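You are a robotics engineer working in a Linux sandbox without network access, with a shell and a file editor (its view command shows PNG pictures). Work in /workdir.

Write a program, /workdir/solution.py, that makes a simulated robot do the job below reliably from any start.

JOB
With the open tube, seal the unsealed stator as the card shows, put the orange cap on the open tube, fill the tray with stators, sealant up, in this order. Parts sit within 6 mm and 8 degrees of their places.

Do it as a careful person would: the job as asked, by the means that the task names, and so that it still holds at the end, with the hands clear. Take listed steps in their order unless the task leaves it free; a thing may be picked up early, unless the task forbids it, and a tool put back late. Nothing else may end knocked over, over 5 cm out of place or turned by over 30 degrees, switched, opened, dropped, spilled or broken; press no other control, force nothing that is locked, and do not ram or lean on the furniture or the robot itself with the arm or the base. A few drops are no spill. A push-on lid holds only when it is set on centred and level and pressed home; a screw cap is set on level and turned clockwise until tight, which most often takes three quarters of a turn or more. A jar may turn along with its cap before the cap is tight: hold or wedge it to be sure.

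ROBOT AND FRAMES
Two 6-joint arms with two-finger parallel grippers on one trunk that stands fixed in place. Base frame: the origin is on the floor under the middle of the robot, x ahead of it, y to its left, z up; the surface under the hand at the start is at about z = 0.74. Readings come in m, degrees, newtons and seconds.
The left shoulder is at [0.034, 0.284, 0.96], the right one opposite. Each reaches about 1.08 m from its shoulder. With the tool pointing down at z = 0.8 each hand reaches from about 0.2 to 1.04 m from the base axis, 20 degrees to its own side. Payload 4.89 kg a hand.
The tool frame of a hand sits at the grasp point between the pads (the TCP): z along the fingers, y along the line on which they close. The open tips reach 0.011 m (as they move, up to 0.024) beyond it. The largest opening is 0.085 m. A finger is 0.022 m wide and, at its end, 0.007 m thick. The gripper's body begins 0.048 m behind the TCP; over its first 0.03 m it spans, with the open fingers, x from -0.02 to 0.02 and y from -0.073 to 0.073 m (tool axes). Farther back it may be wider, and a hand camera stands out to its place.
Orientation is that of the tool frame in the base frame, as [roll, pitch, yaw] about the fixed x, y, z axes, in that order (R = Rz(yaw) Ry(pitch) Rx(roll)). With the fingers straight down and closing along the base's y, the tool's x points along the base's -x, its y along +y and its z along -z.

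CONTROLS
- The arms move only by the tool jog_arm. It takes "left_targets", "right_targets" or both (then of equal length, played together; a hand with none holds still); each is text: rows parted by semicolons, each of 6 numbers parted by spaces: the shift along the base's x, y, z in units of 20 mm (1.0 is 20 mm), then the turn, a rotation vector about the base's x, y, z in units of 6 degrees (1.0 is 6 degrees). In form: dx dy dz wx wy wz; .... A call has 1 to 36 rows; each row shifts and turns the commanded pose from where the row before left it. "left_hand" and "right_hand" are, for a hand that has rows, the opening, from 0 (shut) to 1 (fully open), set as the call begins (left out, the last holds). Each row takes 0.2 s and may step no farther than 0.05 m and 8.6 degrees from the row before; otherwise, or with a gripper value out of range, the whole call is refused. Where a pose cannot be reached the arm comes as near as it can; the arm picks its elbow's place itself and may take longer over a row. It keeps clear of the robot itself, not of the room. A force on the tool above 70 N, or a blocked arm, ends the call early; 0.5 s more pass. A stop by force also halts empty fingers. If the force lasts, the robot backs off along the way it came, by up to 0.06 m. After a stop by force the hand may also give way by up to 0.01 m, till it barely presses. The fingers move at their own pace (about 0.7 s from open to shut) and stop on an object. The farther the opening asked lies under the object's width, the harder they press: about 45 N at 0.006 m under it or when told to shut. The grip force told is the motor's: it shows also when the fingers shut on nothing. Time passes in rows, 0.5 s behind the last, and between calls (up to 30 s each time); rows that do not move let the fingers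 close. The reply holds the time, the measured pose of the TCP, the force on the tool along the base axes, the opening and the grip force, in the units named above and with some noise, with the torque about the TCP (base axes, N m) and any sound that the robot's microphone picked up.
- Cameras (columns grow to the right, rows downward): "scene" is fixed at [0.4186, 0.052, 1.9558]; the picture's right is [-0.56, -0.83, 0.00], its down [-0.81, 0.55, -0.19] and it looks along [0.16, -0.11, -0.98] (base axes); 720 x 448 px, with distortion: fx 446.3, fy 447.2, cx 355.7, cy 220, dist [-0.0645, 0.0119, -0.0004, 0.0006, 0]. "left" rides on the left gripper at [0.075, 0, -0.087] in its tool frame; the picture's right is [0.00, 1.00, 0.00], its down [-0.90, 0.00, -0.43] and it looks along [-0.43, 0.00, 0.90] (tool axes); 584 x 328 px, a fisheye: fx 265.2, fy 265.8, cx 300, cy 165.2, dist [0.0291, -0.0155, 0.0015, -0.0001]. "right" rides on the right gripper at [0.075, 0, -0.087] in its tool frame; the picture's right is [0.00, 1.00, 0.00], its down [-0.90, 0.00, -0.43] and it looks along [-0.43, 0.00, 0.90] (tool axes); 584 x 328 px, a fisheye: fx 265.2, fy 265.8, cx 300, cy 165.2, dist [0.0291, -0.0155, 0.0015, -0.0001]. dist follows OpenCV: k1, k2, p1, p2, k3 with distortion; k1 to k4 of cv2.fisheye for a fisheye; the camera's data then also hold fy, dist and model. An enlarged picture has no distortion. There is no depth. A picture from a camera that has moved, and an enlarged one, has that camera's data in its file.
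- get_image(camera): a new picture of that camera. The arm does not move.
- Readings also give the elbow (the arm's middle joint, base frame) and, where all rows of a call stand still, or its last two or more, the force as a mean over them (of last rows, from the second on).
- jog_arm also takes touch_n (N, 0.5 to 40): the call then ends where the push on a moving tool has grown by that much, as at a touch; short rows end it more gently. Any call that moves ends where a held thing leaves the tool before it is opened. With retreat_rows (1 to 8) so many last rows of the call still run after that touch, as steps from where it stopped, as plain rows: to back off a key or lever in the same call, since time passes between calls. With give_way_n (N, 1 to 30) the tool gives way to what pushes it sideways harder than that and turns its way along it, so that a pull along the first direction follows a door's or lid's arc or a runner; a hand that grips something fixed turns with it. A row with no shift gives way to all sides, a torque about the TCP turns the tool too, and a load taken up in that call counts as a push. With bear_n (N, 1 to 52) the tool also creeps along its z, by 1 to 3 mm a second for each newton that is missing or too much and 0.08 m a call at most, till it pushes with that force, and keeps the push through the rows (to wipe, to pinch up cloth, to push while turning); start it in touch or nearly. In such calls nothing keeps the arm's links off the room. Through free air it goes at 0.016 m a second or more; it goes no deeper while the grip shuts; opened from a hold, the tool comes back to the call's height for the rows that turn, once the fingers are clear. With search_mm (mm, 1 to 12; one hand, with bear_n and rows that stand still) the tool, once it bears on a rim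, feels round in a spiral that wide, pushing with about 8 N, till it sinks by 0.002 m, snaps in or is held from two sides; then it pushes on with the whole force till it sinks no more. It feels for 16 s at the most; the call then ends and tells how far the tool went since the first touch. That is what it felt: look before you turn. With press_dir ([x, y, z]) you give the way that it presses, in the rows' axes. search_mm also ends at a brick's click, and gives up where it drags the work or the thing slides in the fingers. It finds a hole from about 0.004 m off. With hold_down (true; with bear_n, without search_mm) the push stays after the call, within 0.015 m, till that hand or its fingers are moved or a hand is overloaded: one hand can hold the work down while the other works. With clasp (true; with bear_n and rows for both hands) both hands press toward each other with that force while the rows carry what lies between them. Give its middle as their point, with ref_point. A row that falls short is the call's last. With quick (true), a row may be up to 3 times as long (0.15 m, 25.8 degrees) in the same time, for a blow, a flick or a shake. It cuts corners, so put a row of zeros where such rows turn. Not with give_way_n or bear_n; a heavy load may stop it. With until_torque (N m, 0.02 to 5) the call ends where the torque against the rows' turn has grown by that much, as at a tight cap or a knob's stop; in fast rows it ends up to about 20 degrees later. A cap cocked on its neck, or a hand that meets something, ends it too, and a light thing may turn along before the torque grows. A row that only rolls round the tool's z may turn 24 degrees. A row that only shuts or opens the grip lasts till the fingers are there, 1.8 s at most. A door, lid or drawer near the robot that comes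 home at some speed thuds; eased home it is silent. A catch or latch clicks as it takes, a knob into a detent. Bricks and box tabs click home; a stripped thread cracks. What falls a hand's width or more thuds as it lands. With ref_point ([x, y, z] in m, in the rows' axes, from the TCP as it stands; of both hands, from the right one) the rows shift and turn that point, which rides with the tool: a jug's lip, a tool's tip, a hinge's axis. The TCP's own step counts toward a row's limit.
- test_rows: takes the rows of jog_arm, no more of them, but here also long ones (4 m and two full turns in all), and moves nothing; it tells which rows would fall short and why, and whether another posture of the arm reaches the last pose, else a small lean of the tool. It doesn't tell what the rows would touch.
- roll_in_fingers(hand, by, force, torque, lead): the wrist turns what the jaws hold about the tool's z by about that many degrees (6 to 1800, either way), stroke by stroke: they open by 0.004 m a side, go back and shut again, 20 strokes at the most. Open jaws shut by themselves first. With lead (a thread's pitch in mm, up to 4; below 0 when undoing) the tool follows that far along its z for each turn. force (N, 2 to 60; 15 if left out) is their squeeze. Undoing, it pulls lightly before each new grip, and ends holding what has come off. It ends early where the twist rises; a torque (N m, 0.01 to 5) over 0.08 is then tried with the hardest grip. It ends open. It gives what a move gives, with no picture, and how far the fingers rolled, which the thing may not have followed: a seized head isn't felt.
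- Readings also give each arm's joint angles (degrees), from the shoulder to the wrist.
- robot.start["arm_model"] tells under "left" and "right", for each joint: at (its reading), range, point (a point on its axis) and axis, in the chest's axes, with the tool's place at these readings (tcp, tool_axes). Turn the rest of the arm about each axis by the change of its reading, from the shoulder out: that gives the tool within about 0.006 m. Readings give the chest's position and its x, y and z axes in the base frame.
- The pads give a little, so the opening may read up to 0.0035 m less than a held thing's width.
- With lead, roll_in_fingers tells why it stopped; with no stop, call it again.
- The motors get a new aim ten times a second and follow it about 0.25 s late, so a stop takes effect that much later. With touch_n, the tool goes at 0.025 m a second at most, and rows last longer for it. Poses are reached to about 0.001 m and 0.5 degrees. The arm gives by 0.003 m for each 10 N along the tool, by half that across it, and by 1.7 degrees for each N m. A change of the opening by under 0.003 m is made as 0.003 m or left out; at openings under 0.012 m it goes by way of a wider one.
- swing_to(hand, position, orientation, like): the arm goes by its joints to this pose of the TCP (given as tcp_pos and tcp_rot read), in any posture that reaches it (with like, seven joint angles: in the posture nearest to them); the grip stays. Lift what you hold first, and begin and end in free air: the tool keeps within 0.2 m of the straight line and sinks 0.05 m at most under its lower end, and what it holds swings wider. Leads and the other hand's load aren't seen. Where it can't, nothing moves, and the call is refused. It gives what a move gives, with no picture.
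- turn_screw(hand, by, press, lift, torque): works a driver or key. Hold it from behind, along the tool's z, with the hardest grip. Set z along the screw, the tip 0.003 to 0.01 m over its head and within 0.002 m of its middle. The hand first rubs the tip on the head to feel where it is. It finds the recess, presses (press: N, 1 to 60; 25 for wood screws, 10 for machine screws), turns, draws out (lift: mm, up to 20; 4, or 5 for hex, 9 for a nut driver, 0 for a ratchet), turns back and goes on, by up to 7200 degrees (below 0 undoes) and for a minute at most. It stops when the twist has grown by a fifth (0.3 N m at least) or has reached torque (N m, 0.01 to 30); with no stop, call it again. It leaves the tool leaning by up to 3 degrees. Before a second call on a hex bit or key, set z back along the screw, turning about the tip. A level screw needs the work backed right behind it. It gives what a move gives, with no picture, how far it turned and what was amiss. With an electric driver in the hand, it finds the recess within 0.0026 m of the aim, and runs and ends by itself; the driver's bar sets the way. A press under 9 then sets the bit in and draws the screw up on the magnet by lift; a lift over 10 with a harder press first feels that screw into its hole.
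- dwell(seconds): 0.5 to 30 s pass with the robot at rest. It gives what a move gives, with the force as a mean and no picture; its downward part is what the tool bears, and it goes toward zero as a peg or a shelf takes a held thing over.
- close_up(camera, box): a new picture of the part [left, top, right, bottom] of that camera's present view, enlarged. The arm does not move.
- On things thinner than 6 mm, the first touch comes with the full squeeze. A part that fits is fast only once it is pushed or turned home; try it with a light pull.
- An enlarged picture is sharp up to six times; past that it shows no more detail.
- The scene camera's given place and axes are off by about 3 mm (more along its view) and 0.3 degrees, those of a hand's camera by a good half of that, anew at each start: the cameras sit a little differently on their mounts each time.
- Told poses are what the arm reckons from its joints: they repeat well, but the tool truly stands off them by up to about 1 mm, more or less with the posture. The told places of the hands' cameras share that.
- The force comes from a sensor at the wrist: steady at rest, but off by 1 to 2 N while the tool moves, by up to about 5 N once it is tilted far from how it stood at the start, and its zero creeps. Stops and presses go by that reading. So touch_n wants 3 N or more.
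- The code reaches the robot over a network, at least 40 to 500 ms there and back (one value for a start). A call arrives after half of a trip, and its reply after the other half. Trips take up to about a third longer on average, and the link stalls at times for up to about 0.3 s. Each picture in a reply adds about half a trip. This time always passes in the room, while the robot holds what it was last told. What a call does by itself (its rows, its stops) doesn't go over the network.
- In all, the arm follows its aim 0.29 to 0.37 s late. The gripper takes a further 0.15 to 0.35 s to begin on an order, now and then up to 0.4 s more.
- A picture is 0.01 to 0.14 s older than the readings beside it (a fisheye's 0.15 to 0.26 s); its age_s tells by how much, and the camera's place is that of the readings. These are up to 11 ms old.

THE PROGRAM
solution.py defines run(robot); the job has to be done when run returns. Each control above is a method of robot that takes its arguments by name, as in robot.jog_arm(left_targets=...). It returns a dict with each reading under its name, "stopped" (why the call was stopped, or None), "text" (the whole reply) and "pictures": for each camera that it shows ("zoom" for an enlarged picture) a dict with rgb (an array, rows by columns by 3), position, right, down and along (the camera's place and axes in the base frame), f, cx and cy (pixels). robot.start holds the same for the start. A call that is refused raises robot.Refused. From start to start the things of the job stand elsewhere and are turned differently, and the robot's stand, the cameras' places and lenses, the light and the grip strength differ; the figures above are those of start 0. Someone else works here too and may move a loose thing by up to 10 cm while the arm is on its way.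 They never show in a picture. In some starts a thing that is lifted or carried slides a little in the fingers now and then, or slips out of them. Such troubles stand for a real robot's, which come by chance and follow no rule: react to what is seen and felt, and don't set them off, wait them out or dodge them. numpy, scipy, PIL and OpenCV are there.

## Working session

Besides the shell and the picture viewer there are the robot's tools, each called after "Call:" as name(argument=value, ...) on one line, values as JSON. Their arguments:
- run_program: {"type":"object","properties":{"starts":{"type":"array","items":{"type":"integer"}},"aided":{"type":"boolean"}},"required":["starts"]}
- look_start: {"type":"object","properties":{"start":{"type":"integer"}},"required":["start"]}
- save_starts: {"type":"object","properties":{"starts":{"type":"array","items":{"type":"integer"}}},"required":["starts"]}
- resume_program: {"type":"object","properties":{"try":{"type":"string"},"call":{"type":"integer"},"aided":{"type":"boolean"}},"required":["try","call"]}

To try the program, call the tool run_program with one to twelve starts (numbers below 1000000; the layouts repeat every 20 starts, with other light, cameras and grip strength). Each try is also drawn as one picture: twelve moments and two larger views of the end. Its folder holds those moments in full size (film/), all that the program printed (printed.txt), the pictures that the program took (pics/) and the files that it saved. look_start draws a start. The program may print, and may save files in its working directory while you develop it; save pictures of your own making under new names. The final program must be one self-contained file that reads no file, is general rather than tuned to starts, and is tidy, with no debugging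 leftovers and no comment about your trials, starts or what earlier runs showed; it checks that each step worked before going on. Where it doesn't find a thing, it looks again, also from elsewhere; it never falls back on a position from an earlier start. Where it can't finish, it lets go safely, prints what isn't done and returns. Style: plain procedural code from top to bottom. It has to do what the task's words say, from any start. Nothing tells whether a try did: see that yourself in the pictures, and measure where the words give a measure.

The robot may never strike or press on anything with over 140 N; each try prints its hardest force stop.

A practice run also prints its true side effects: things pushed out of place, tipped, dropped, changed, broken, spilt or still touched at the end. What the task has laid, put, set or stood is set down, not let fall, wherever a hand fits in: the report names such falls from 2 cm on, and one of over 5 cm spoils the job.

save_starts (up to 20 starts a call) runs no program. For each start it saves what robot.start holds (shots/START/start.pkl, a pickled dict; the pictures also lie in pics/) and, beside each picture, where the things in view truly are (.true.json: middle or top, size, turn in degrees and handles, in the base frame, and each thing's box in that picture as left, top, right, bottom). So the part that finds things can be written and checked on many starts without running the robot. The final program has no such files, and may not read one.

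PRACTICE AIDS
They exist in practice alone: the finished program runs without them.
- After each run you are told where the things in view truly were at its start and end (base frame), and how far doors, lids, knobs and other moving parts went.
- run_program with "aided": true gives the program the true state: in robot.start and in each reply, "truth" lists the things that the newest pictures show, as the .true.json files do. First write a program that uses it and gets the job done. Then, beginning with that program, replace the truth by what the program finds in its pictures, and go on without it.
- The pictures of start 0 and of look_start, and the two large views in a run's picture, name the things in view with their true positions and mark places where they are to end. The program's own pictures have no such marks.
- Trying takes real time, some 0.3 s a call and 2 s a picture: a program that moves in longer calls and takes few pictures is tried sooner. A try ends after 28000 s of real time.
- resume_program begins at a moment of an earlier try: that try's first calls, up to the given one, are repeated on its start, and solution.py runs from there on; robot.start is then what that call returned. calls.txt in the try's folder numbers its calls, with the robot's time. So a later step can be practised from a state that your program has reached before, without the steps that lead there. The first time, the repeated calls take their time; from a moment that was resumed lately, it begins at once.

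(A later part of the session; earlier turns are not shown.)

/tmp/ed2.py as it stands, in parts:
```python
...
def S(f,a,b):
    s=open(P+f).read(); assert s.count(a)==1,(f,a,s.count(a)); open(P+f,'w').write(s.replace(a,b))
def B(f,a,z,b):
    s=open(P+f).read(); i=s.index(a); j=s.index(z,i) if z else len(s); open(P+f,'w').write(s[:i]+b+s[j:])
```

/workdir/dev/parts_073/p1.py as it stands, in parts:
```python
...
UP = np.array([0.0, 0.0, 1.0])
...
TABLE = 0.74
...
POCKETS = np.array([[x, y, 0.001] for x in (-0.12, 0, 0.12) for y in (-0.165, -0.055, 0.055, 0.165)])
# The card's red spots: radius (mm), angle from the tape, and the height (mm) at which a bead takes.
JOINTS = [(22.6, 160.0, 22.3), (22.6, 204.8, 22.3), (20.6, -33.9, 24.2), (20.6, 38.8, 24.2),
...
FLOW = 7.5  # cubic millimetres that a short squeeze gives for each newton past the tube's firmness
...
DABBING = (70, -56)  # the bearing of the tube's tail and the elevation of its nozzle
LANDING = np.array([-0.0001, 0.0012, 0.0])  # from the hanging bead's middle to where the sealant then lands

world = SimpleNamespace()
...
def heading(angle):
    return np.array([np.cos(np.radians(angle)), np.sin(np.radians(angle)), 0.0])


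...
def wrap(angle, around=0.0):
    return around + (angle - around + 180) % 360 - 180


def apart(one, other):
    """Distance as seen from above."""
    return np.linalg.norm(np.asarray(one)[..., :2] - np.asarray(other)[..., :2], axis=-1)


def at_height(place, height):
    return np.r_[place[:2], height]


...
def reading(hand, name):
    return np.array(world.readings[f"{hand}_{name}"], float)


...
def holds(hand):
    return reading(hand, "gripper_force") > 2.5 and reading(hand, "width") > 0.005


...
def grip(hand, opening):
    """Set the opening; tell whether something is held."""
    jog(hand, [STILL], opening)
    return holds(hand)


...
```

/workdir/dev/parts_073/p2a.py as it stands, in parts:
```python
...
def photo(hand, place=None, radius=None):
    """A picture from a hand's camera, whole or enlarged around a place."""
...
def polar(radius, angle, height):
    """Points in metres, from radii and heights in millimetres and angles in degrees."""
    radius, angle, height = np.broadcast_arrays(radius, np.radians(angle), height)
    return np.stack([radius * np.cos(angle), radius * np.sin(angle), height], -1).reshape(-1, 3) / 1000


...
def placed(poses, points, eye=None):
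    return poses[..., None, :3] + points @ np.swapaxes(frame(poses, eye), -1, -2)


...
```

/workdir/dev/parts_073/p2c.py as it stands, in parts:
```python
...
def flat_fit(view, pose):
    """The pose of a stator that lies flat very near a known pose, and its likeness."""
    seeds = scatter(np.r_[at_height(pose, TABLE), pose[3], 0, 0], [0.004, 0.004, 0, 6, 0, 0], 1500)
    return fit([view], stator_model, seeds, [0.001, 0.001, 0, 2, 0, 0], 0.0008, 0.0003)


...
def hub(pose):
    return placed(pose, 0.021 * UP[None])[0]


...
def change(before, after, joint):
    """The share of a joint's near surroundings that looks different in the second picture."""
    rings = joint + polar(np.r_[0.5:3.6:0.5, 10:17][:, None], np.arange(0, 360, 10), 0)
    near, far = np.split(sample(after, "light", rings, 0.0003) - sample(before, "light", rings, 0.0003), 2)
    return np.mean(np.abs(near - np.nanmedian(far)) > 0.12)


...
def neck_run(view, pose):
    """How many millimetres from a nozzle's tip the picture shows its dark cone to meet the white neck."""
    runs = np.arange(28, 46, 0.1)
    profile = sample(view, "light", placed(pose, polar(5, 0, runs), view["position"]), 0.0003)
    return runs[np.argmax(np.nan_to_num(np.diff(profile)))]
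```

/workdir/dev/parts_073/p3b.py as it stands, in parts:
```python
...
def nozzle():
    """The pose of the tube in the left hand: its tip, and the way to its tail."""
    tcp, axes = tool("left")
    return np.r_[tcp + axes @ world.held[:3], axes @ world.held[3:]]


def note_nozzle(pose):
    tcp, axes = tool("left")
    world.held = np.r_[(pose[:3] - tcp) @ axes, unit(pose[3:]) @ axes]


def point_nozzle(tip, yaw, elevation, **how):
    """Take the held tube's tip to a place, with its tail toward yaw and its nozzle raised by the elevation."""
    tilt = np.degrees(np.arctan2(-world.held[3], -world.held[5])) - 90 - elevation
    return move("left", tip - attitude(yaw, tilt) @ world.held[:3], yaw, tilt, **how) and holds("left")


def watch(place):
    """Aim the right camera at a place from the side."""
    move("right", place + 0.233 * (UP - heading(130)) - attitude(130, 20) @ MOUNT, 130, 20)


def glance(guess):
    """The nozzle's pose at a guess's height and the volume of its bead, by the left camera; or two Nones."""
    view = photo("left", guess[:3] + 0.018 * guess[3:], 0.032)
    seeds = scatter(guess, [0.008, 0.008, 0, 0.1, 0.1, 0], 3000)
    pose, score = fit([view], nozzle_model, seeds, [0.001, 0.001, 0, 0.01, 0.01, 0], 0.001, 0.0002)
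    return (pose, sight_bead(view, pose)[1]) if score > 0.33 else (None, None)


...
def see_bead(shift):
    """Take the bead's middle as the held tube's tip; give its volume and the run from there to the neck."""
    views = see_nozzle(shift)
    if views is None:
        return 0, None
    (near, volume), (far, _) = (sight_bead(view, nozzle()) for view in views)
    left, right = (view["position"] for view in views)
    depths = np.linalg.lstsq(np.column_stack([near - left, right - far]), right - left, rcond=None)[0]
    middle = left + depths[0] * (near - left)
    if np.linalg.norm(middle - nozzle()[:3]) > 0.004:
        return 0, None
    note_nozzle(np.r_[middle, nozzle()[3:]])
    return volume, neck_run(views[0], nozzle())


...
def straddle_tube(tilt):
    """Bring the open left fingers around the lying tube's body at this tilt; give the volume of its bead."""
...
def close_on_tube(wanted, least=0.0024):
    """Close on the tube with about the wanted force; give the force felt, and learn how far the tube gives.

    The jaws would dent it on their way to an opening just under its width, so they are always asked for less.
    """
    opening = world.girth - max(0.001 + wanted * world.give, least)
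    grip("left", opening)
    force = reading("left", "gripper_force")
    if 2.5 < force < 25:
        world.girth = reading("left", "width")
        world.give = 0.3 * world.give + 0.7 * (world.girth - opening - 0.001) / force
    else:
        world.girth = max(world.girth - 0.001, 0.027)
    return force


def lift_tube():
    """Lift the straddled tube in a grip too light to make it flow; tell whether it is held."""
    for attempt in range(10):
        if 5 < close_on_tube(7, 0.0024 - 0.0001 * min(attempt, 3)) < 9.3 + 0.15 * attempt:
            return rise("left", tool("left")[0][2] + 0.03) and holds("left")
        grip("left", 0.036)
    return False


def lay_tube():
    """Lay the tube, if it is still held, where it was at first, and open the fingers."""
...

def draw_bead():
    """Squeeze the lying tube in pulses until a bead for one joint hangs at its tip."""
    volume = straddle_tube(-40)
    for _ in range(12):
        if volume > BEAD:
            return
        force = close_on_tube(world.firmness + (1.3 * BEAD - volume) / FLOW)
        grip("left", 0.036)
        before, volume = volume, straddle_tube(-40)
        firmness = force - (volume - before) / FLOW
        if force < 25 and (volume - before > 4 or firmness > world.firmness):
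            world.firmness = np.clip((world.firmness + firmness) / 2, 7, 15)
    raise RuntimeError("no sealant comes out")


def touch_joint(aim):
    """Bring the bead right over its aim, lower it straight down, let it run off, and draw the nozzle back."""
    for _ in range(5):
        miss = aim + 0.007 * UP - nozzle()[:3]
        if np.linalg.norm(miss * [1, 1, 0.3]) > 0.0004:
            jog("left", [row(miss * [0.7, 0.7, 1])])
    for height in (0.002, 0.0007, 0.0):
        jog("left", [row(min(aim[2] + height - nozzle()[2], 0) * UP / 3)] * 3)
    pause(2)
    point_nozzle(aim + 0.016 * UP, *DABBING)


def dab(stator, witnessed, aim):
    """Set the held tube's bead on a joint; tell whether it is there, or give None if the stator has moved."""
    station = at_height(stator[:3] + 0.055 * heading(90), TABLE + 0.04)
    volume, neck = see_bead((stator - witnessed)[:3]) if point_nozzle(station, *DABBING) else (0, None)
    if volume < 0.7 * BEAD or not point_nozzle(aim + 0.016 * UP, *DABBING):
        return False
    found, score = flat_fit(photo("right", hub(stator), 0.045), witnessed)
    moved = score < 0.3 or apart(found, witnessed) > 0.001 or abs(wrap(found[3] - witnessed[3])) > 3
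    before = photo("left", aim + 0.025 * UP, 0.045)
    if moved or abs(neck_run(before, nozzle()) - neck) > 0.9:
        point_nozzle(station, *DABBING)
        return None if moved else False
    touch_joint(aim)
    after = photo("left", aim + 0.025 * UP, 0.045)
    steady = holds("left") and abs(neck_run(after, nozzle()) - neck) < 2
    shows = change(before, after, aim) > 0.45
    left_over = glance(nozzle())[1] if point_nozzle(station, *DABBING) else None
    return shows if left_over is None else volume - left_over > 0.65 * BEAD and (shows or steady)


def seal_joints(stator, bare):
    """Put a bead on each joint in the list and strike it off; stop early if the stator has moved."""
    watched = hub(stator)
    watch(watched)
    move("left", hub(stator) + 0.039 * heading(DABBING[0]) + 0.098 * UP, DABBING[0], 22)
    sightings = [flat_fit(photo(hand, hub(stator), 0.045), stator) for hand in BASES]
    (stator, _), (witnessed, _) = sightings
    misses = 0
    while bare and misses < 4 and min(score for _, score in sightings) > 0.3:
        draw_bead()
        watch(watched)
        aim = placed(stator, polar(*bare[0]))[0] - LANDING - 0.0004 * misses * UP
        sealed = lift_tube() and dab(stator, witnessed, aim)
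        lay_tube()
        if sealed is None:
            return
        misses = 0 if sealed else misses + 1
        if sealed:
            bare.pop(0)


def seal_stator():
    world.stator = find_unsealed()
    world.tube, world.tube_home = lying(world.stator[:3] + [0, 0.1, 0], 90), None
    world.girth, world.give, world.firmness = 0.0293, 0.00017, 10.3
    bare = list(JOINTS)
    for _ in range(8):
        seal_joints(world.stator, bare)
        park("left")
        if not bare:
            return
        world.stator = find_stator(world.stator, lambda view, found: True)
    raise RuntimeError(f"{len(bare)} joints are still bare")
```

View /tmp/m.png

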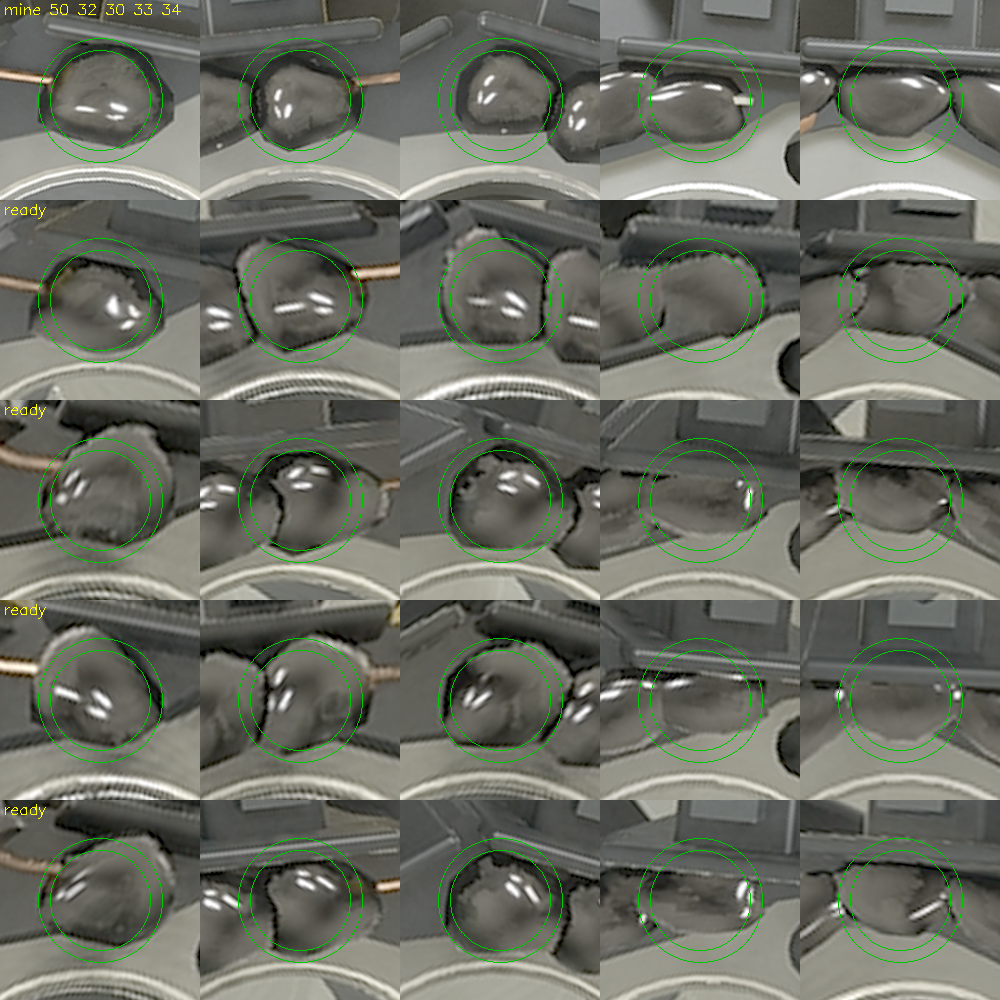

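```bash
cd /workdir; cat > /tmp/g2.py <<'EOF'
import re,glob,numpy as np
for k in (132,126,142,128,137,143):
    T=open(glob.glob(f'runs/07[03]_start{k}')[0]+'/log.txt').read()
    out=[];mode='P'
    for l in T.split('\n'):
        if '> draw_bead' in l: mode='P'
        if '> lift_tube' in l: mode='L'
        m=re.search(r'grip l (0.02\d+) w(\S+) g(\S+)',l)
        if m: out.append('%s%.1f/%.1f:%.0f'%(mode,float(m[1])*1000,float(m[2])*1000,float(m[3])))
    print(k,' '.join(out[:45]))
EOF
python3 /tmp/g2.py
```

```text
132 P25.8/29.3:17 L26.9/29.5:6 P25.1/28.8:21 L26.4/29.3:13 L27.0/29.3:6 P25.1/29.3:19 L26.9/29.3:7 P25.2/29.3:19 L26.9/29.3:7 P25.2/28.8:19 L26.4/29.3:13 L27.0/29.3:6 P25.0/29.3:23 L26.9/29.3:8 P25.2/29.3:17 L26.9/29.3:7 P25.1/28.8:19 L26.4/28.8:11 L26.5/29.3:10 L27.1/29.3:6 L26.9/29.3:10 L27.0/29.3:10 L27.1/29.3:10 L27.2/29.3:6 L26.9/29.5:15 L27.2/29.5:13 L27.3/29.5:10 L27.4/29.5:9
126 P25.8/29.1:15 P26.2/29.1:10 P25.8/29.1:12 L26.7/29.1:10 L26.8/29.1:10 L26.9/29.1:12 L27.0/29.7:7 P25.4/29.1:17 L26.7/29.7:7 P24.5/29.1:18 L26.5/29.1:7 P24.6/28.8:17 L26.4/29.1:7 P24.5/29.1:17 L26.6/29.1:7 P24.6/29.1:18 L26.7/29.1:6 P24.8/28.8:17 L26.4/29.1:7 P24.5/28.8:17 L26.4/29.1:7 L26.5/29.7:12 L27.3/29.7:11 L27.5/29.7:12 L27.6/29.7:6
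142 P25.8/29.0:12 P25.6/29.0:12 P25.8/29.0:13 L26.6/29.0:9 P25.6/28.7:13 P25.7/29.0:12 L26.6/29.0:6 P24.8/28.7:16 L26.3/28.7:7 P24.9/28.7:16 L26.3/28.7:6 P24.7/28.7:17 L26.3/29.0:7 P24.3/28.7:17 L26.2/28.7:6 L26.1/28.7:7 P24.1/28.0:18 L25.6/28.3:7 P24.0/28.0:16 L25.6/28.3:6 L25.6/28.0:9 L25.7/28.0:11 L25.8/28.3:6 L25.8/28.7:10 L26.4/28.7:11 L26.5/28.7:11 L26.6/28.7:7
128 P25.9/29.2:16 L26.8/29.2:6 P25.0/28.9:16 L26.5/29.2:6 P24.3/28.6:19 L26.2/28.6:7 P24.7/28.6:16 L26.2/28.6:7 P24.5/28.6:16 L26.2/28.6:7 P24.6/28.6:16 L26.2/28.9:7 P24.2/28.6:17 L26.2/28.9:6 P24.1/28.6:18 L26.1/28.6:7 L26.1/28.9:12 L26.6/28.9:10 L26.7/28.9:9
137 P25.9/28.7:14 L26.3/28.7:13 L26.4/29.0:10 L26.8/29.0:9 L26.6/29.0:10 L26.7/29.0:10 L26.8/29.0:10 L26.9/29.0:10 L26.9/29.0:9 P26.5/29.0:8 P25.9/28.7:14 L26.3/28.7:14 L26.4/28.7:13 L26.5/29.0:11 L26.9/29.0:10 L26.9/29.0:10 L26.9/29.0:10 L26.9/29.0:10 P26.4/28.7:9 P26.0/28.7:12 P26.0/28.7:15 L26.3/28.7:14 L26.4/29.0:10 L26.8/29.0:10 L26.9/29.0:10 L26.9/29.0:11 L26.9/29.0:9 P26.2/28.7:12 P25.9/28.7:14 P26.1/28.7:12 L26.3/28.7:10 L26.4/28.7:14 L26.5/29.0:10 P25.8/28.7:15 L26.3/28.7:13 L26.4/28.7:10 L26.5/28.7:12 L26.6/28.7:10 L26.6/29.0:10 L26.9/29.0:10 P26.2/29.0:12 P26.0/28.7:14 L26.3/29.0:13 L26.7/29.0:10 L26.8/29.0:10
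143 P25.9/29.1:14 P26.0/29.1:13 L26.7/29.1:9 L26.8/29.1:12 L26.9/29.1:9 P26.3/29.1:13 P26.6/29.1:8 P25.9/29.1:13 L26.7/29.1:10 L26.8/29.1:9 P26.2/29.1:12 L26.7/29.1:10 L26.8/29.1:9 P25.9/29.1:13 P26.0/29.1:11 P26.0/29.1:12 L26.7/29.1:9 P25.9/29.1:16 L26.7/29.1:10 L26.8/29.1:8 P25.8/29.1:16 L26.7/29.1:9 L26.8/29.1:9 P25.7/29.1:15 L26.7/29.1:10 L26.8/29.1:11 L26.9/29.1:8 P26.0/29.1:16 L26.7/29.1:9 L26.7/29.6:16 L27.3/29.6:14 L27.4/29.6:11 L27.5/29.6:10
```

```bash
cd /workdir; cat > /tmp/g3.py <<'EOF'
import re,glob,numpy as np,sys
for d in sorted(sum((glob.glob('runs/'+a+'*') for a in sys.argv[1:]),[])):
    T=open(d+'/log.txt').read(); out=[]
    for b in re.findall(r'> draw_bead.*?(?=> draw_bead|< seal_joints)',T,re.S):
        a,r=b.split('< draw_bead')
        v=re.findall(r'< sight_bead \(.*\],(.*?)\)',a); w=re.findall(r'< sight_bead \(.*\],(.*?)\)',r)
        n=a.count('< close_on_tube'); l=r.count('< close_on_tube')
        if '< dab True' in r: out.append('%.0f>%.0f(%d,%d)'%(float(v[-1]),np.mean([float(x) for x in w[:2]]),n,l))
    print(d[-3:],' '.join(out))
EOF
python3 /tmp/g3.py 070 073
```

```text
124 32>31(4,1) 29>29(0,1) 29>30(2,1) 38>34(2,1) 31>30(0,1) 31>29(2,1) 28>28(0,1) 36>33(3,1)
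125 39>39(4,1) 36>35(2,1) 61>59(1,1) 84>84(1,1) 32>32(1,1) 34>29(1,1) 72>66(1,1) 38>36(1,1)
126 31>39(3,4) 34>31(1,1) 54>53(1,1) 33>35(1,1) 40>37(1,1) 66>60(1,1) 29>27(1,1) 41>41(1,1)
127 31>32(2,1) 42>40(3,3) 53>53(3,1) 40>38(0,2) 43>39(4,3) 30>32(2,1) 31>31(1,1) 62>68(1,1)
128 40>36(1,1) 33>30(1,1) 74>70(1,1) 37>36(1,1) 43>43(1,1) 29>25(1,1) 56>53(1,1) 35>35(1,1)
129 37>35(4,1) 28>28(1,1) 44>40(2,1) 41>38(2,1) 30>31(1,1) 33>29(1,1) 34>34(1,1) 50>49(1,1)
130 32>32(4,1) 39>38(1,1) 32>33(1,1) 34>33(1,1) 34>30(2,1) 45>42(2,1) 30>37(0,1) 39>39(3,1)
131 28>27(0,1) 38>38(1,1) 37>38(2,1) 28>28(1,1) 29>31(1,1) 59>59(1,1) 29>27(2,1) 31>28(2,1)
132 40>36(1,1) 59>74(1,2) 53>45(1,1) 54>53(1,1) 50>61(1,2) 71>61(1,1) 42>37(1,1) 59>62(0,4)
133 40>33(3,1) 30>28(2,1) 31>27(1,1) 32>28(1,1) 33>29(2,1) 28>25(2,1) 29>26(1,1) 30>26(1,1)
134 39>40(3,1) 38>37(2,3) 45>45(1,1) 46>42(2,2) 31>32(3,1) 29>28(1,1) 42>37(3,1) 29>30(1,2)
135 30>32(2,1) 42>39(2,1) 37>33(3,1) 28>26(2,1) 31>28(1,1) 29>28(1,1) 28>29(1,1) 36>39(1,1)
136 28>25(0,1) 33>31(1,1) 42>42(2,1) 29>29(0,1) 29>30(3,1) 46>40(0,1) 38>34(0,1) 30>30(1,1)
137 64>68(0,5) 28>67(2,7) 39>57(3,6) 33>65(3,3) 38>63(1,6) 47>77(2,5) 27>31(3,6) 42>69(2,7)
138 37>39(3,1) 35>36(2,1) 28>28(2,1) 35>35(1,1) 38>38(2,1) 43>40(2,1) 43>41(2,1) 38>36(2,1)
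139 39>36(4,1) 29>28(2,1) 33>30(1,1) 40>40(0,1) 36>32(1,1) 38>38(2,1) 30>28(1,1) 41>38(2,1)
140 32>31(2,1) 30>31(1,1) 55>49(1,2) 38>32(3,1) 31>31(2,1) 38>34(3,2) 30>29(3,1) 40>34(3,1)
141 41>36(4,1) 35>32(1,2) 34>31(2,1) 40>33(3,2) 31>27(1,2) 34>32(0,1) 37>34(2,2) 31>28(2,1)
142 35>30(3,1) 31>28(2,1) 59>62(1,1) 41>41(1,1) 28>24(1,1) 60>54(0,1) 40>37(1,1) 36>43(0,3)
143 54>60(2,3) 39>38(3,2) 27>29(1,2) 49>46(3,1) 31>31(1,2) 30>28(1,2) 37>39(1,3) 30>29(1,1)
```

```bash
cd /workdir; cat > /tmp/g4.py <<'EOF'
import re,glob,numpy as np,sys
R=[]
for f in glob.glob('runs/*/log.txt'):
    for m in re.findall(r'grip l (0.0[23]\d+) w(0.0[23]\d+) g(\S+)',open(f).read()):
        o,w,g=map(float,m)
        if o<0.031 and w>0.026: R.append((o*1000,w*1000,g,int(f[5:8])))
R=np.array(R); gap=R[:,1]-R[:,0]
for a in np.arange(-0.4,5,0.3):
    s=(gap>=a)&(gap<a+0.3)
    if s.any(): print('%.1f'%a,s.sum(),np.percentile(R[s,2],[0,10,50,90,100]).round(1),'w',R[s,1].mean().round(1), 'hi',(R[s,2]>22).sum())
print(R[(R[:,2]>22)][:40])
EOF
python3 /tmp/g4.py
```

```text
-0.1 8 [ 0.   0.   0.1 12.  39.9] w 27.3 hi 1
0.2 2 [0. 0. 0. 0. 0.] w 28.8 hi 0
0.5 4 [0. 0. 0. 0. 0.] w 28.0 hi 0
0.8 3 [0.9 1.  1.6 2.8 3.1] w 26.8 hi 0
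1.1 2 [3.2 3.2 3.2 3.3 3.3] w 27.8 hi 0
1.4 2 [2.  2.3 3.4 4.4 4.7] w 28.2 hi 0
1.7 10 [ 5.8  5.9  9.2 10.7 11.2] w 27.9 hi 0
2.0 131 [ 4.   5.8  9.8 10.9 14.9] w 29.0 hi 0
2.3 261 [ 3.9  6.1  8.7 10.9 14.3] w 28.9 hi 0
2.6 184 [ 0.   5.8  7.8 12.1 16.4] w 29.2 hi 0
2.9 142 [ 5.3  6.4  8.1 12.4 15.5] w 29.2 hi 0
3.2 117 [ 5.2  6.6  8.8 14.3 16.5] w 29.2 hi 0
3.5 120 [ 0.   6.6  8.4 14.6 20.6] w 29.2 hi 0
3.8 119 [ 5.8  7.  12.6 16.3 22.3] w 29.1 hi 1
4.1 93 [ 6.6  7.4 13.1 17.3 24.7] w 29.1 hi 2
4.4 57 [ 8.1 10.2 13.7 17.4 22.4] w 28.9 hi 1
4.7 51 [ 8.1 12.1 14.  21.8 25. ] w 29.0 hi 5
5.0 64 [10.3 11.7 13.5 17.5 25. ] w 29.1 hi 2
[[24.5 29.3 23.3 29. ]
 [23.5 28.4 23.  29. ]
 [24.  28.8 22.8 41. ]
 [23.6 28.5 24.2 41. ]
 [23.2 28.5 24.6 41. ]
 [23.4 28.5 24.5 41. ]
 [23.  28.2 25.  41. ]
 [25.  29.3 22.6 73. ]
 [24.4 28.4 22.3 41. ]
 [23.2 27.6 24.7 41. ]
 [22.5 27.2 25.  41. ]
 [22.7 27.2 22.4 41. ]
 [27.9 28.  39.9 30. ]]
```

```bash
cd /workdir; cat > /tmp/g5.py <<'EOF'
import re,glob,numpy as np,sys
for d in sorted(sum((glob.glob('runs/'+a+'*') for a in sys.argv[1:]),[])):
    T=open(d+'/log.txt').read(); k=0
    for m in re.finditer(r'> dab .*?< dab (\S+)',T,re.S):
        b=m[0]; v=re.findall(r'< sight_bead \(.*\],(.*?)\)',b)
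        if len(v)==3 and float(v[2])>6:
            nx=re.search(r'< sight_bead \(.*\],(.*?)\)',T[m.end():]); F=re.findall(r'< close_on_tube (\S+)',T[:m.start()])[-1]
            g=re.findall(r'move l .* g(\S+)',b)
            print(d[-3:],'joint',k,'vol',v,'next',nx and nx[1],'lift',F,g,'ch',re.findall(r'< change (.*)',b),'neck',re.findall(r'< neck_run (.*)',b))
        k+=m[1]=='True'
EOF
python3 /tmp/g5.py 063 070 073
```

```text
121 joint 1 vol ['27.44', '25.65', '6.469'] next 5.062 lift 7.4 ['8.0', '7.3', '8.0', '7.9'] ch ['0.7738'] neck ['38.3', '38.2', '37.9']
125 joint 6 vol ['66.45', '66.05', '10.46'] next 10.64 lift 5.9 ['6.2', '5.9', '6.5', '5.8'] ch ['0.6667'] neck ['38.1', '37.8', '37.7']
127 joint 1 vol ['38.93', '41.53', '15.8'] next 15.3 lift 8.9 ['9.6', '9.5', '9.8', '9.2'] ch ['0.6706'] neck ['38.7', '38.9', '38.7']
127 joint 7 vol ['69.7', '66.7', '13.69'] next 15.49 lift 8.3 ['8.8', '9.1', '8.9', '8.3'] ch ['0.8095'] neck ['39.4', '40', '39.5']
130 joint 0 vol ['31.34', '31.99', '10.04'] next 8.026 lift 6.9 ['7.4', '7.2', '7.2', '7.2'] ch ['0.7024'] neck ['38.7', '38.7', '38.4']
130 joint 2 vol ['31.37', '35.41', '10.68'] next 9.345 lift 7.0 ['7.4', '6.9', '7.2', '7.0'] ch ['0.9365'] neck ['38.9', '38.9', '38.8']
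131 joint 5 vol ['57.88', '59.2', '10.58'] next 10.8 lift 8.2 ['8.1', '8.2', '7.8', '8.6'] ch ['0.7817'] neck ['39.2', '39.4', '39.6']
137 joint 0 vol ['66.57', '69.41', '8.756'] next 8.093 lift 9.3 ['10.3', '10.2', '9.9', '10.0'] ch ['0.6349'] neck ['38.7', '38.8', '38.6']
137 joint 7 vol ['63.92', '74.03', '9.26'] next 20.98 lift 10.2 ['10.7', '10.3', '10.8', '11.1'] ch ['0.7976'] neck ['38.5', '38.3', '38.3']
140 joint 0 vol ['31.19', '28.96', '15.86'] next 15.67 lift 6.0 ['4.9', '3.9', '4.6', '4.7'] ch ['0.7857'] neck ['38.8', '38.8', '38.8']
140 joint 1 vol ['31.73', '30.54', '8.658'] next 6.281 lift 6.9 ['6.7', '6.7', '6.6', '6.9'] ch ['0.6984'] neck ['38.5', '38.8', '38.5']
141 joint 1 vol ['31.19', '33.01', '7.651'] next 8.662 lift 9.2 ['9.6', '9.5', '9.2', '8.9'] ch ['0.877'] neck ['38.6', '38.8', '38.3']
142 joint 6 vol ['36.7', '36.8', '10.76'] next 13.06 lift 7.1 ['6.8', '7.0', '7.4', '6.7'] ch ['0.6667'] neck ['39.3', '39.6', '39.2']
143 joint 1 vol ['38.11', '38.32', '17.64'] next 16.84 lift 8.8 ['7.9', '8.6', '7.9', '8.7'] ch ['0.8611'] neck ['38.5', '38.4', '38.4']
```

```bash
cd /workdir; cat > /tmp/e2.py <<'EOF'
exec(open('/tmp/ed2.py').read())
B('p1.py',"# The card's red spots",'FLOW =','''# The card's red spots: radius (mm), angle from the tape, and the height (mm) to which the nozzle is lowered.
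JOINTS = [(22.6, 160.0, 23.6), (22.6, 204.8, 23.6), (20.6, -33.9, 25.7), (20.6, 38.8, 25.7),
          (20.6, 60.8, 25.7), (21.8, 140.5, 23.3), (21.8, 228.0, 23.3), (21.8, 183.3, 23.3)]
BEAD = 50  # cubic millimetres on each joint, as on the stators that are sealed already
''')
B('p1.py','LANDING =','\n\nworld',"LANDING = np.array([-0.0005, 0.0002, 0.0])  # from the nozzle's tip to where the sealant lands")
S('p3b.py','''"""Take the bead's middle as the held tube's tip; give its volume and the run from there to the neck."""''','''"""Place the held tube's tip right behind its bead; give the bead's volume and the run from the tip to the neck."""''')
S('p3b.py','''    note_nozzle(np.r_[middle, nozzle()[3:]])
''','''    note_nozzle(np.r_[middle + np.cbrt(volume / 4.19) / 1000 * nozzle()[3:], nozzle()[3:]])
''')
S('p3b.py','''        world.girth = reading("left", "width")
''','''        width = reading("left", "width")
        world.girth = max(width, world.girth) if wanted > world.firmness else width
''')
B('p3b.py','def draw_bead','        grip("left", 0.036)\n        before','''def draw_bead(wanted):
    """Squeeze the lying tube in small pulses until a bead of the wanted volume hangs at its tip."""
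    volume = straddle_tube(-40)
    for _ in range(20):
        if volume > wanted:
            return
        force = close_on_tube(world.firmness + min(wanted + 6 - volume, 24) / FLOW)
''')
S('p3b.py','"""Bring the bead right over its aim, lower it straight down, let it run off, and draw the nozzle back."""','"""Bring the nozzle right over its aim, lower it straight down, let the bead run off, and draw back."""')
B('p3b.py','def dab(','def seal_joints','''def dab(stator, witnessed, aim):
    """Set the held tube's bead on a joint; give the volume that went there, or None if the stator has moved."""
    station = at_height(stator[:3] + 0.055 * heading(90), TABLE + 0.042)
    volume, neck = see_bead((stator - witnessed)[:3]) if point_nozzle(station, *DABBING) else (0, None)
    if volume < BEAD / 3 or not point_nozzle(aim + 0.016 * UP, *DABBING):
        return 0
    found, score = flat_fit(photo("right", hub(stator), 0.045), witnessed)
    moved = score < 0.3 or apart(found, witnessed) > 0.001 or abs(wrap(found[3] - witnessed[3])) > 3
    before = photo("left", aim + 0.025 * UP, 0.045)
    if moved or abs(neck_run(before, nozzle()) - neck) > 0.9:
        point_nozzle(station, *DABBING)
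        return None if moved else 0
    touch_joint(aim)
    after = photo("left", aim + 0.025 * UP, 0.045)
    steady = holds("left") and abs(neck_run(after, nozzle()) - neck) < 2
    shows = change(before, after, aim - 0.0015 * UP) > 0.45
    left_over = glance(nozzle())[1] if point_nozzle(station, *DABBING) else None
    if left_over is None:
        return volume if shows else 0
    return max(volume - left_over, 0) if shows or steady else 0


''')
B('p3b.py','    misses = 0\n    while bare','\n\ndef seal_stator','''    misses, owed = 0, BEAD
    while bare and misses < 4 and min(score for _, score in sightings) > 0.3:
        draw_bead(max(owed, BEAD / 2))
        watch(watched)
        aim = placed(stator, polar(*bare[0]))[0] - LANDING - 0.0003 * misses * UP
        given = dab(stator, witnessed, aim) if lift_tube() else 0
        lay_tube()
        if given is None:
            return
        misses, owed = misses + 1, owed - given
        if owed < BEAD / 3:
            misses, owed = 0, BEAD
            bare.pop(0)
''')
EOF
python3 /tmp/e2.py; dev/build.sh dev/x_seal.py dev/trace.py; sed -i "s/'< dab True' in r/re.search(r'< dab [1-9]',r)/" /tmp/g3.py; cp /tmp/g3.py dev/vols.py
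```

```text
1268 solution.py
```

Call:
run_program(starts=[137,125,132,140,143,128])

```text
start 137: the program ran to its end; ended at 653 s after 418 calls; force stops 0; side effects: none; picture: runs/076_start137/film.png
truly, at the start (base frame, m): open tube middle [0.437, 0.172, 0.75], turned -84.0 degrees; unsealed stator middle [0.436, 0.004, 0.753], turned -18.0 degrees; taped stator middle [0.451, 0.345, 0.753], turned 137.0 degrees; taped stator middle [0.658, 0.316, 0.753], turned -82.0 degrees; taped stator middle [0.848, 0.336, 0.753], turned -28.0 degrees; taped stator middle [0.454, 0.496, 0.753], turned -71.0 degrees; taped stator middle [0.614, 0.478, 0.753], turned -30.0 degrees; taped stator middle [0.737, 0.521, 0.753], turned 76.0 degrees; taped stator middle [0.758, -0.31, 0.753], turned 52.0 degrees; taped stator middle [0.606, -0.294, 0.753], turned -56.0 degrees; taped stator middle [0.596, -0.465, 0.753], turned 108.0 degrees; taped stator middle [0.484, -0.476, 0.753], turned -173.0 degrees; taped stator middle [0.455, -0.233, 0.753], turned -102.0 degrees; orange cap middle [0.448, -0.135, 0.76], turned -88.0 degrees; batch stator tray middle [0.71, 0.02, 0.758], turned 0.0 degrees
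truly, at the end (base frame, m): open tube middle [0.436, 0.17, 0.75], turned -84.0 degrees; unsealed stator middle [0.436, 0.003, 0.753], turned -19.0 degrees; taped stator middle [0.451, 0.345, 0.753], turned 137.0 degrees; taped stator middle [0.658, 0.316, 0.753], turned -82.0 degrees; taped stator middle [0.848, 0.336, 0.753], turned -28.0 degrees; taped stator middle [0.454, 0.496, 0.753], turned -71.0 degrees; taped stator middle [0.614, 0.478, 0.753], turned -30.0 degrees; taped stator middle [0.737, 0.521, 0.753], turned 76.0 degrees; taped stator middle [0.758, -0.31, 0.753], turned 52.0 degrees; taped stator middle [0.606, -0.294, 0.753], turned -56.0 degrees; taped stator middle [0.596, -0.465, 0.753], turned 108.0 degrees; taped stator middle [0.484, -0.476, 0.753], turned -173.0 degrees; taped stator middle [0.455, -0.233, 0.753], turned -102.0 degrees; orange cap middle [0.448, -0.135, 0.76], turned -88.0 degrees; batch stator tray middle [0.71, 0.02, 0.758], turned 0.0 degrees; yellow plug middle [0.435, 0.68, 0.746], turned 90.0 degrees

start 125: the program ran to its end; ended at 447 s after 306 calls; force stops 0; side effects: none; picture: runs/076_start125/film.png
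truly, at the start (base frame, m): open tube middle [0.514, 0.086, 0.75], turned -92.0 degrees; unsealed stator middle [0.457, -0.104, 0.753], turned -87.0 degrees; taped stator middle [0.493, 0.252, 0.753], turned 61.0 degrees; taped stator middle [0.642, 0.236, 0.753], turned -89.0 degrees; taped stator middle [0.754, 0.222, 0.753], turned 45.0 degrees; taped stator middle [0.534, 0.404, 0.753], turned 155.0 degrees; taped stator middle [0.7, 0.426, 0.753], turned 168.0 degrees; taped stator middle [0.842, 0.375, 0.753], turned 79.0 degrees; taped stator middle [0.52, -0.403, 0.753], turned 128.0 degrees; taped stator middle [0.649, -0.392, 0.753], turned 42.0 degrees; taped stator middle [0.902, -0.415, 0.753], turned -37.0 degrees; taped stator middle [0.511, -0.573, 0.753], turned 92.0 degrees; taped stator middle [0.752, -0.555, 0.753], turned -169.0 degrees; orange cap middle [0.482, -0.219, 0.76], turned -96.0 degrees; batch stator tray middle [0.76, -0.08, 0.758], turned 0.0 degrees
truly, at the end (base frame, m): open tube middle [0.515, 0.085, 0.75], turned -92.0 degrees; unsealed stator middle [0.457, -0.104, 0.753], turned -87.0 degrees; taped stator middle [0.493, 0.252, 0.753], turned 61.0 degrees; taped stator middle [0.642, 0.236, 0.753], turned -89.0 degrees; taped stator middle [0.754, 0.222, 0.753], turned 45.0 degrees; taped stator middle [0.534, 0.404, 0.753], turned 155.0 degrees; taped stator middle [0.7, 0.426, 0.753], turned 168.0 degrees; taped stator middle [0.842, 0.375, 0.753], turned 79.0 degrees; taped stator middle [0.52, -0.403, 0.753], turned 128.0 degrees; taped stator middle [0.649, -0.392, 0.753], turned 42.0 degrees; taped stator middle [0.902, -0.415, 0.753], turned -37.0 degrees; taped stator middle [0.511, -0.573, 0.753], turned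 92.0 degrees; taped stator middle [0.752, -0.555, 0.753], turned -169.0 degrees; orange cap middle [0.482, -0.219, 0.76], turned -96.0 degrees; batch stator tray middle [0.76, -0.08, 0.758], turned 0.0 degrees; yellow plug middle [0.485, 0.58, 0.746], turned 90.0 degrees

start 132: the program ran to its end; ended at 649 s after 393 calls; force stops 0; side effects: none; picture: runs/076_start132/film.png
truly, at the start (base frame, m): open tube middle [0.426, 0.008, 0.75], turned -89.0 degrees; unsealed stator middle [0.433, -0.204, 0.753], turned -146.0 degrees; taped stator middle [0.462, 0.21, 0.753], turned -66.0 degrees; taped stator middle [0.594, 0.183, 0.753], turned -100.0 degrees; taped stator middle [0.827, 0.177, 0.753], turned 31.0 degrees; taped stator middle [0.457, 0.391, 0.753], turned -16.0 degrees; taped stator middle [0.6, 0.323, 0.753], turned -106.0 degrees; taped stator middle [0.885, 0.314, 0.753], turned -88.0 degrees; taped stator middle [0.471, -0.491, 0.753], turned 171.0 degrees; taped stator middle [0.588, -0.482, 0.753], turned 18.0 degrees; taped stator middle [0.727, -0.421, 0.753], turned -7.0 degrees; taped stator middle [0.453, -0.638, 0.753], turned -162.0 degrees; taped stator middle [0.692, -0.609, 0.753], turned 164.0 degrees; orange cap middle [0.409, -0.299, 0.76], turned -93.0 degrees; batch stator tray middle [0.71, -0.13, 0.758], turned 0.0 degrees
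truly, at the end (base frame, m): open tube middle [0.425, 0.006, 0.75], turned -89.0 degrees; unsealed stator middle [0.433, -0.206, 0.753], turned -146.0 degrees; taped stator middle [0.462, 0.21, 0.753], turned -66.0 degrees; taped stator middle [0.594, 0.183, 0.753], turned -100.0 degrees; taped stator middle [0.827, 0.177, 0.753], turned 31.0 degrees; taped stator middle [0.457, 0.391, 0.753], turned -16.0 degrees; taped stator middle [0.6, 0.323, 0.753], turned -106.0 degrees; taped stator middle [0.885, 0.314, 0.753], turned -88.0 degrees; taped stator middle [0.471, -0.491, 0.753], turned 171.0 degrees; taped stator middle [0.588, -0.482, 0.753], turned 18.0 degrees; taped stator middle [0.727, -0.421, 0.753], turned -7.0 degrees; taped stator middle [0.453, -0.638, 0.753], turned -162.0 degrees; taped stator middle [0.692, -0.609, 0.753], turned 164.0 degrees; orange cap middle [0.409, -0.299, 0.76], turned -93.0 degrees; batch stator tray middle [0.71, -0.13, 0.758], turned 0.0 degrees; yellow plug middle [0.435, 0.53, 0.746], turned 90.0 degrees

start 140: the program ran to its end; ended at 555 s after 352 calls; force stops 0; side effects: none; picture: runs/076_start140/film.png
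truly, at the start (base frame, m): open tube middle [0.429, -0.012, 0.75], turned -92.0 degrees; unsealed stator middle [0.441, -0.189, 0.753], turned -22.0 degrees; taped stator middle [0.517, 0.164, 0.753], turned 3.0 degrees; taped stator middle [0.658, 0.178, 0.753], turned -105.0 degrees; taped stator middle [0.843, 0.174, 0.753], turned 89.0 degrees; taped stator middle [0.452, 0.286, 0.753], turned -117.0 degrees; taped stator middle [0.585, 0.366, 0.753], turned -1.0 degrees; taped stator middle [0.854, 0.331, 0.753], turned 65.0 degrees; taped stator middle [0.455, -0.439, 0.753], turned -119.0 degrees; taped stator middle [0.648, -0.455, 0.753], turned 0.0 degrees; taped stator middle [0.778, -0.485, 0.753], turned -63.0 degrees; taped stator middle [0.442, -0.596, 0.753], turned -85.0 degrees; taped stator middle [0.601, -0.616, 0.753], turned 15.0 degrees; orange cap middle [0.396, -0.318, 0.76], turned -96.0 degrees; batch stator tray middle [0.71, -0.13, 0.758], turned 0.0 degrees
truly, at the end (base frame, m): open tube middle [0.43, -0.013, 0.75], turned -93.0 degrees; unsealed stator middle [0.441, -0.189, 0.753], turned -22.0 degrees; taped stator middle [0.517, 0.164, 0.753], turned 3.0 degrees; taped stator middle [0.658, 0.178, 0.753], turned -105.0 degrees; taped stator middle [0.843, 0.174, 0.753], turned 89.0 degrees; taped stator middle [0.452, 0.286, 0.753], turned -117.0 degrees; taped stator middle [0.585, 0.366, 0.753], turned -1.0 degrees; taped stator middle [0.854, 0.331, 0.753], turned 65.0 degrees; taped stator middle [0.455, -0.439, 0.753], turned -119.0 degrees; taped stator middle [0.648, -0.455, 0.753], turned 0.0 degrees; taped stator middle [0.778, -0.485, 0.753], turned -63.0 degrees; taped stator middle [0.442, -0.596, 0.753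], turned -85.0 degrees; taped stator middle [0.601, -0.616, 0.753], turned 15.0 degrees; orange cap middle [0.396, -0.318, 0.76], turned -96.0 degrees; batch stator tray middle [0.71, -0.13, 0.758], turned 0.0 degrees; yellow plug middle [0.435, 0.53, 0.746], turned 90.0 degrees

start 143: the program ran to its end; ended at 495 s after 343 calls; force stops 0; side effects: none; picture: runs/076_start143/film.png
truly, at the start (base frame, m): open tube middle [0.496, 0.051, 0.75], turned -80.0 degrees; unsealed stator middle [0.487, -0.155, 0.753], turned -94.0 degrees; taped stator middle [0.517, 0.279, 0.753], turned 64.0 degrees; taped stator middle [0.644, 0.216, 0.753], turned -84.0 degrees; taped stator middle [0.906, 0.233, 0.753], turned 61.0 degrees; taped stator middle [0.615, 0.486, 0.753], turned -20.0 degrees; taped stator middle [0.662, 0.336, 0.753], turned -40.0 degrees; taped stator middle [0.855, 0.406, 0.753], turned 88.0 degrees; taped stator middle [0.625, -0.418, 0.753], turned 130.0 degrees; taped stator middle [0.811, -0.385, 0.753], turned 104.0 degrees; taped stator middle [0.838, -0.536, 0.753], turned -93.0 degrees; taped stator middle [0.495, -0.599, 0.753], turned -95.0 degrees; taped stator middle [0.668, -0.544, 0.753], turned -112.0 degrees; orange cap middle [0.525, -0.256, 0.76], turned -84.0 degrees; batch stator tray middle [0.76, -0.08, 0.758], turned 0.0 degrees; white plug middle [0.615, 0.58, 0.746], turned 90.0 degrees
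truly, at the end (base frame, m): open tube middle [0.496, 0.05, 0.75], turned -80.0 degrees; unsealed stator middle [0.487, -0.155, 0.753], turned -94.0 degrees; taped stator middle [0.517, 0.279, 0.753], turned 64.0 degrees; taped stator middle [0.644, 0.216, 0.753], turned -84.0 degrees; taped stator middle [0.906, 0.233, 0.753], turned 61.0 degrees; taped stator middle [0.615, 0.486, 0.753], turned -20.0 degrees; taped stator middle [0.662, 0.336, 0.753], turned -40.0 degrees; taped stator middle [0.855, 0.406, 0.753], turned 88.0 degrees; taped stator middle [0.625, -0.418, 0.753], turned 130.0 degrees; taped stator middle [0.811, -0.385, 0.753], turned 104.0 degrees; taped stator middle [0.838, -0.536, 0.753], turned -93.0 degrees; taped stator middle [0.495, -0.599, 0.753], turned -95.0 degrees; taped stator middle [0.668, -0.544, 0.753], turned -112.0 degrees; orange cap middle [0.525, -0.256, 0.76], turned -84.0 degrees; batch stator tray middle [0.76, -0.08, 0.758], turned 0.0 degrees; yellow plug middle [0.485, 0.58, 0.746], turned 90.0 degrees

start 128: the program ran to its end; ended at 409 s after 279 calls; force stops 0; side effects: none; picture: runs/076_start128/film.png
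truly, at the start (base frame, m): open tube middle [0.472, 0.139, 0.75], turned -91.0 degrees; unsealed stator middle [0.49, -0.016, 0.753], turned -9.0 degrees; taped stator middle [0.452, 0.353, 0.753], turned -11.0 degrees; taped stator middle [0.675, 0.318, 0.753], turned -103.0 degrees; taped stator middle [0.802, 0.371, 0.753], turned 157.0 degrees; taped stator middle [0.535, 0.532, 0.753], turned 177.0 degrees; taped stator middle [0.564, 0.339, 0.753], turned -14.0 degrees; taped stator middle [0.809, 0.53, 0.753], turned -39.0 degrees; taped stator middle [0.477, -0.244, 0.753], turned 18.0 degrees; taped stator middle [0.594, -0.312, 0.753], turned -4.0 degrees; taped stator middle [0.862, -0.399, 0.753], turned -4.0 degrees; taped stator middle [0.539, -0.512, 0.753], turned -177.0 degrees; taped stator middle [0.736, -0.429, 0.753], turned 100.0 degrees; orange cap middle [0.442, -0.167, 0.76], turned -95.0 degrees; batch stator tray middle [0.76, 0.02, 0.758], turned 0.0 degrees; white plug middle [0.615, 0.68, 0.746], turned 90.0 degrees
truly, at the end (base frame, m): open tube middle [0.47, 0.137, 0.75], turned -91.0 degrees; unsealed stator middle [0.489, -0.016, 0.753], turned -9.0 degrees; taped stator middle [0.452, 0.353, 0.753], turned -11.0 degrees; taped stator middle [0.675, 0.318, 0.753], turned -103.0 degrees; taped stator middle [0.802, 0.371, 0.753], turned 157.0 degrees; taped stator middle [0.535, 0.532, 0.753], turned 177.0 degrees; taped stator middle [0.564, 0.339, 0.753], turned -14.0 degrees; taped stator middle [0.809, 0.53, 0.753], turned -39.0 degrees; taped stator middle [0.477, -0.244, 0.753], turned 18.0 degrees; taped stator middle [0.594, -0.312, 0.753], turned -4.0 degrees; taped stator middle [0.862, -0.399, 0.753], turned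 -4.0 degrees; taped stator middle [0.539, -0.512, 0.753], turned -177.0 degrees; taped stator middle [0.736, -0.429, 0.753], turned 100.0 degrees; orange cap middle [0.442, -0.167, 0.76], turned -95.0 degrees; batch stator tray middle [0.76, 0.02, 0.758], turned 0.0 degrees; yellow plug middle [0.485, 0.68, 0.746], turned 90.0 degrees
```

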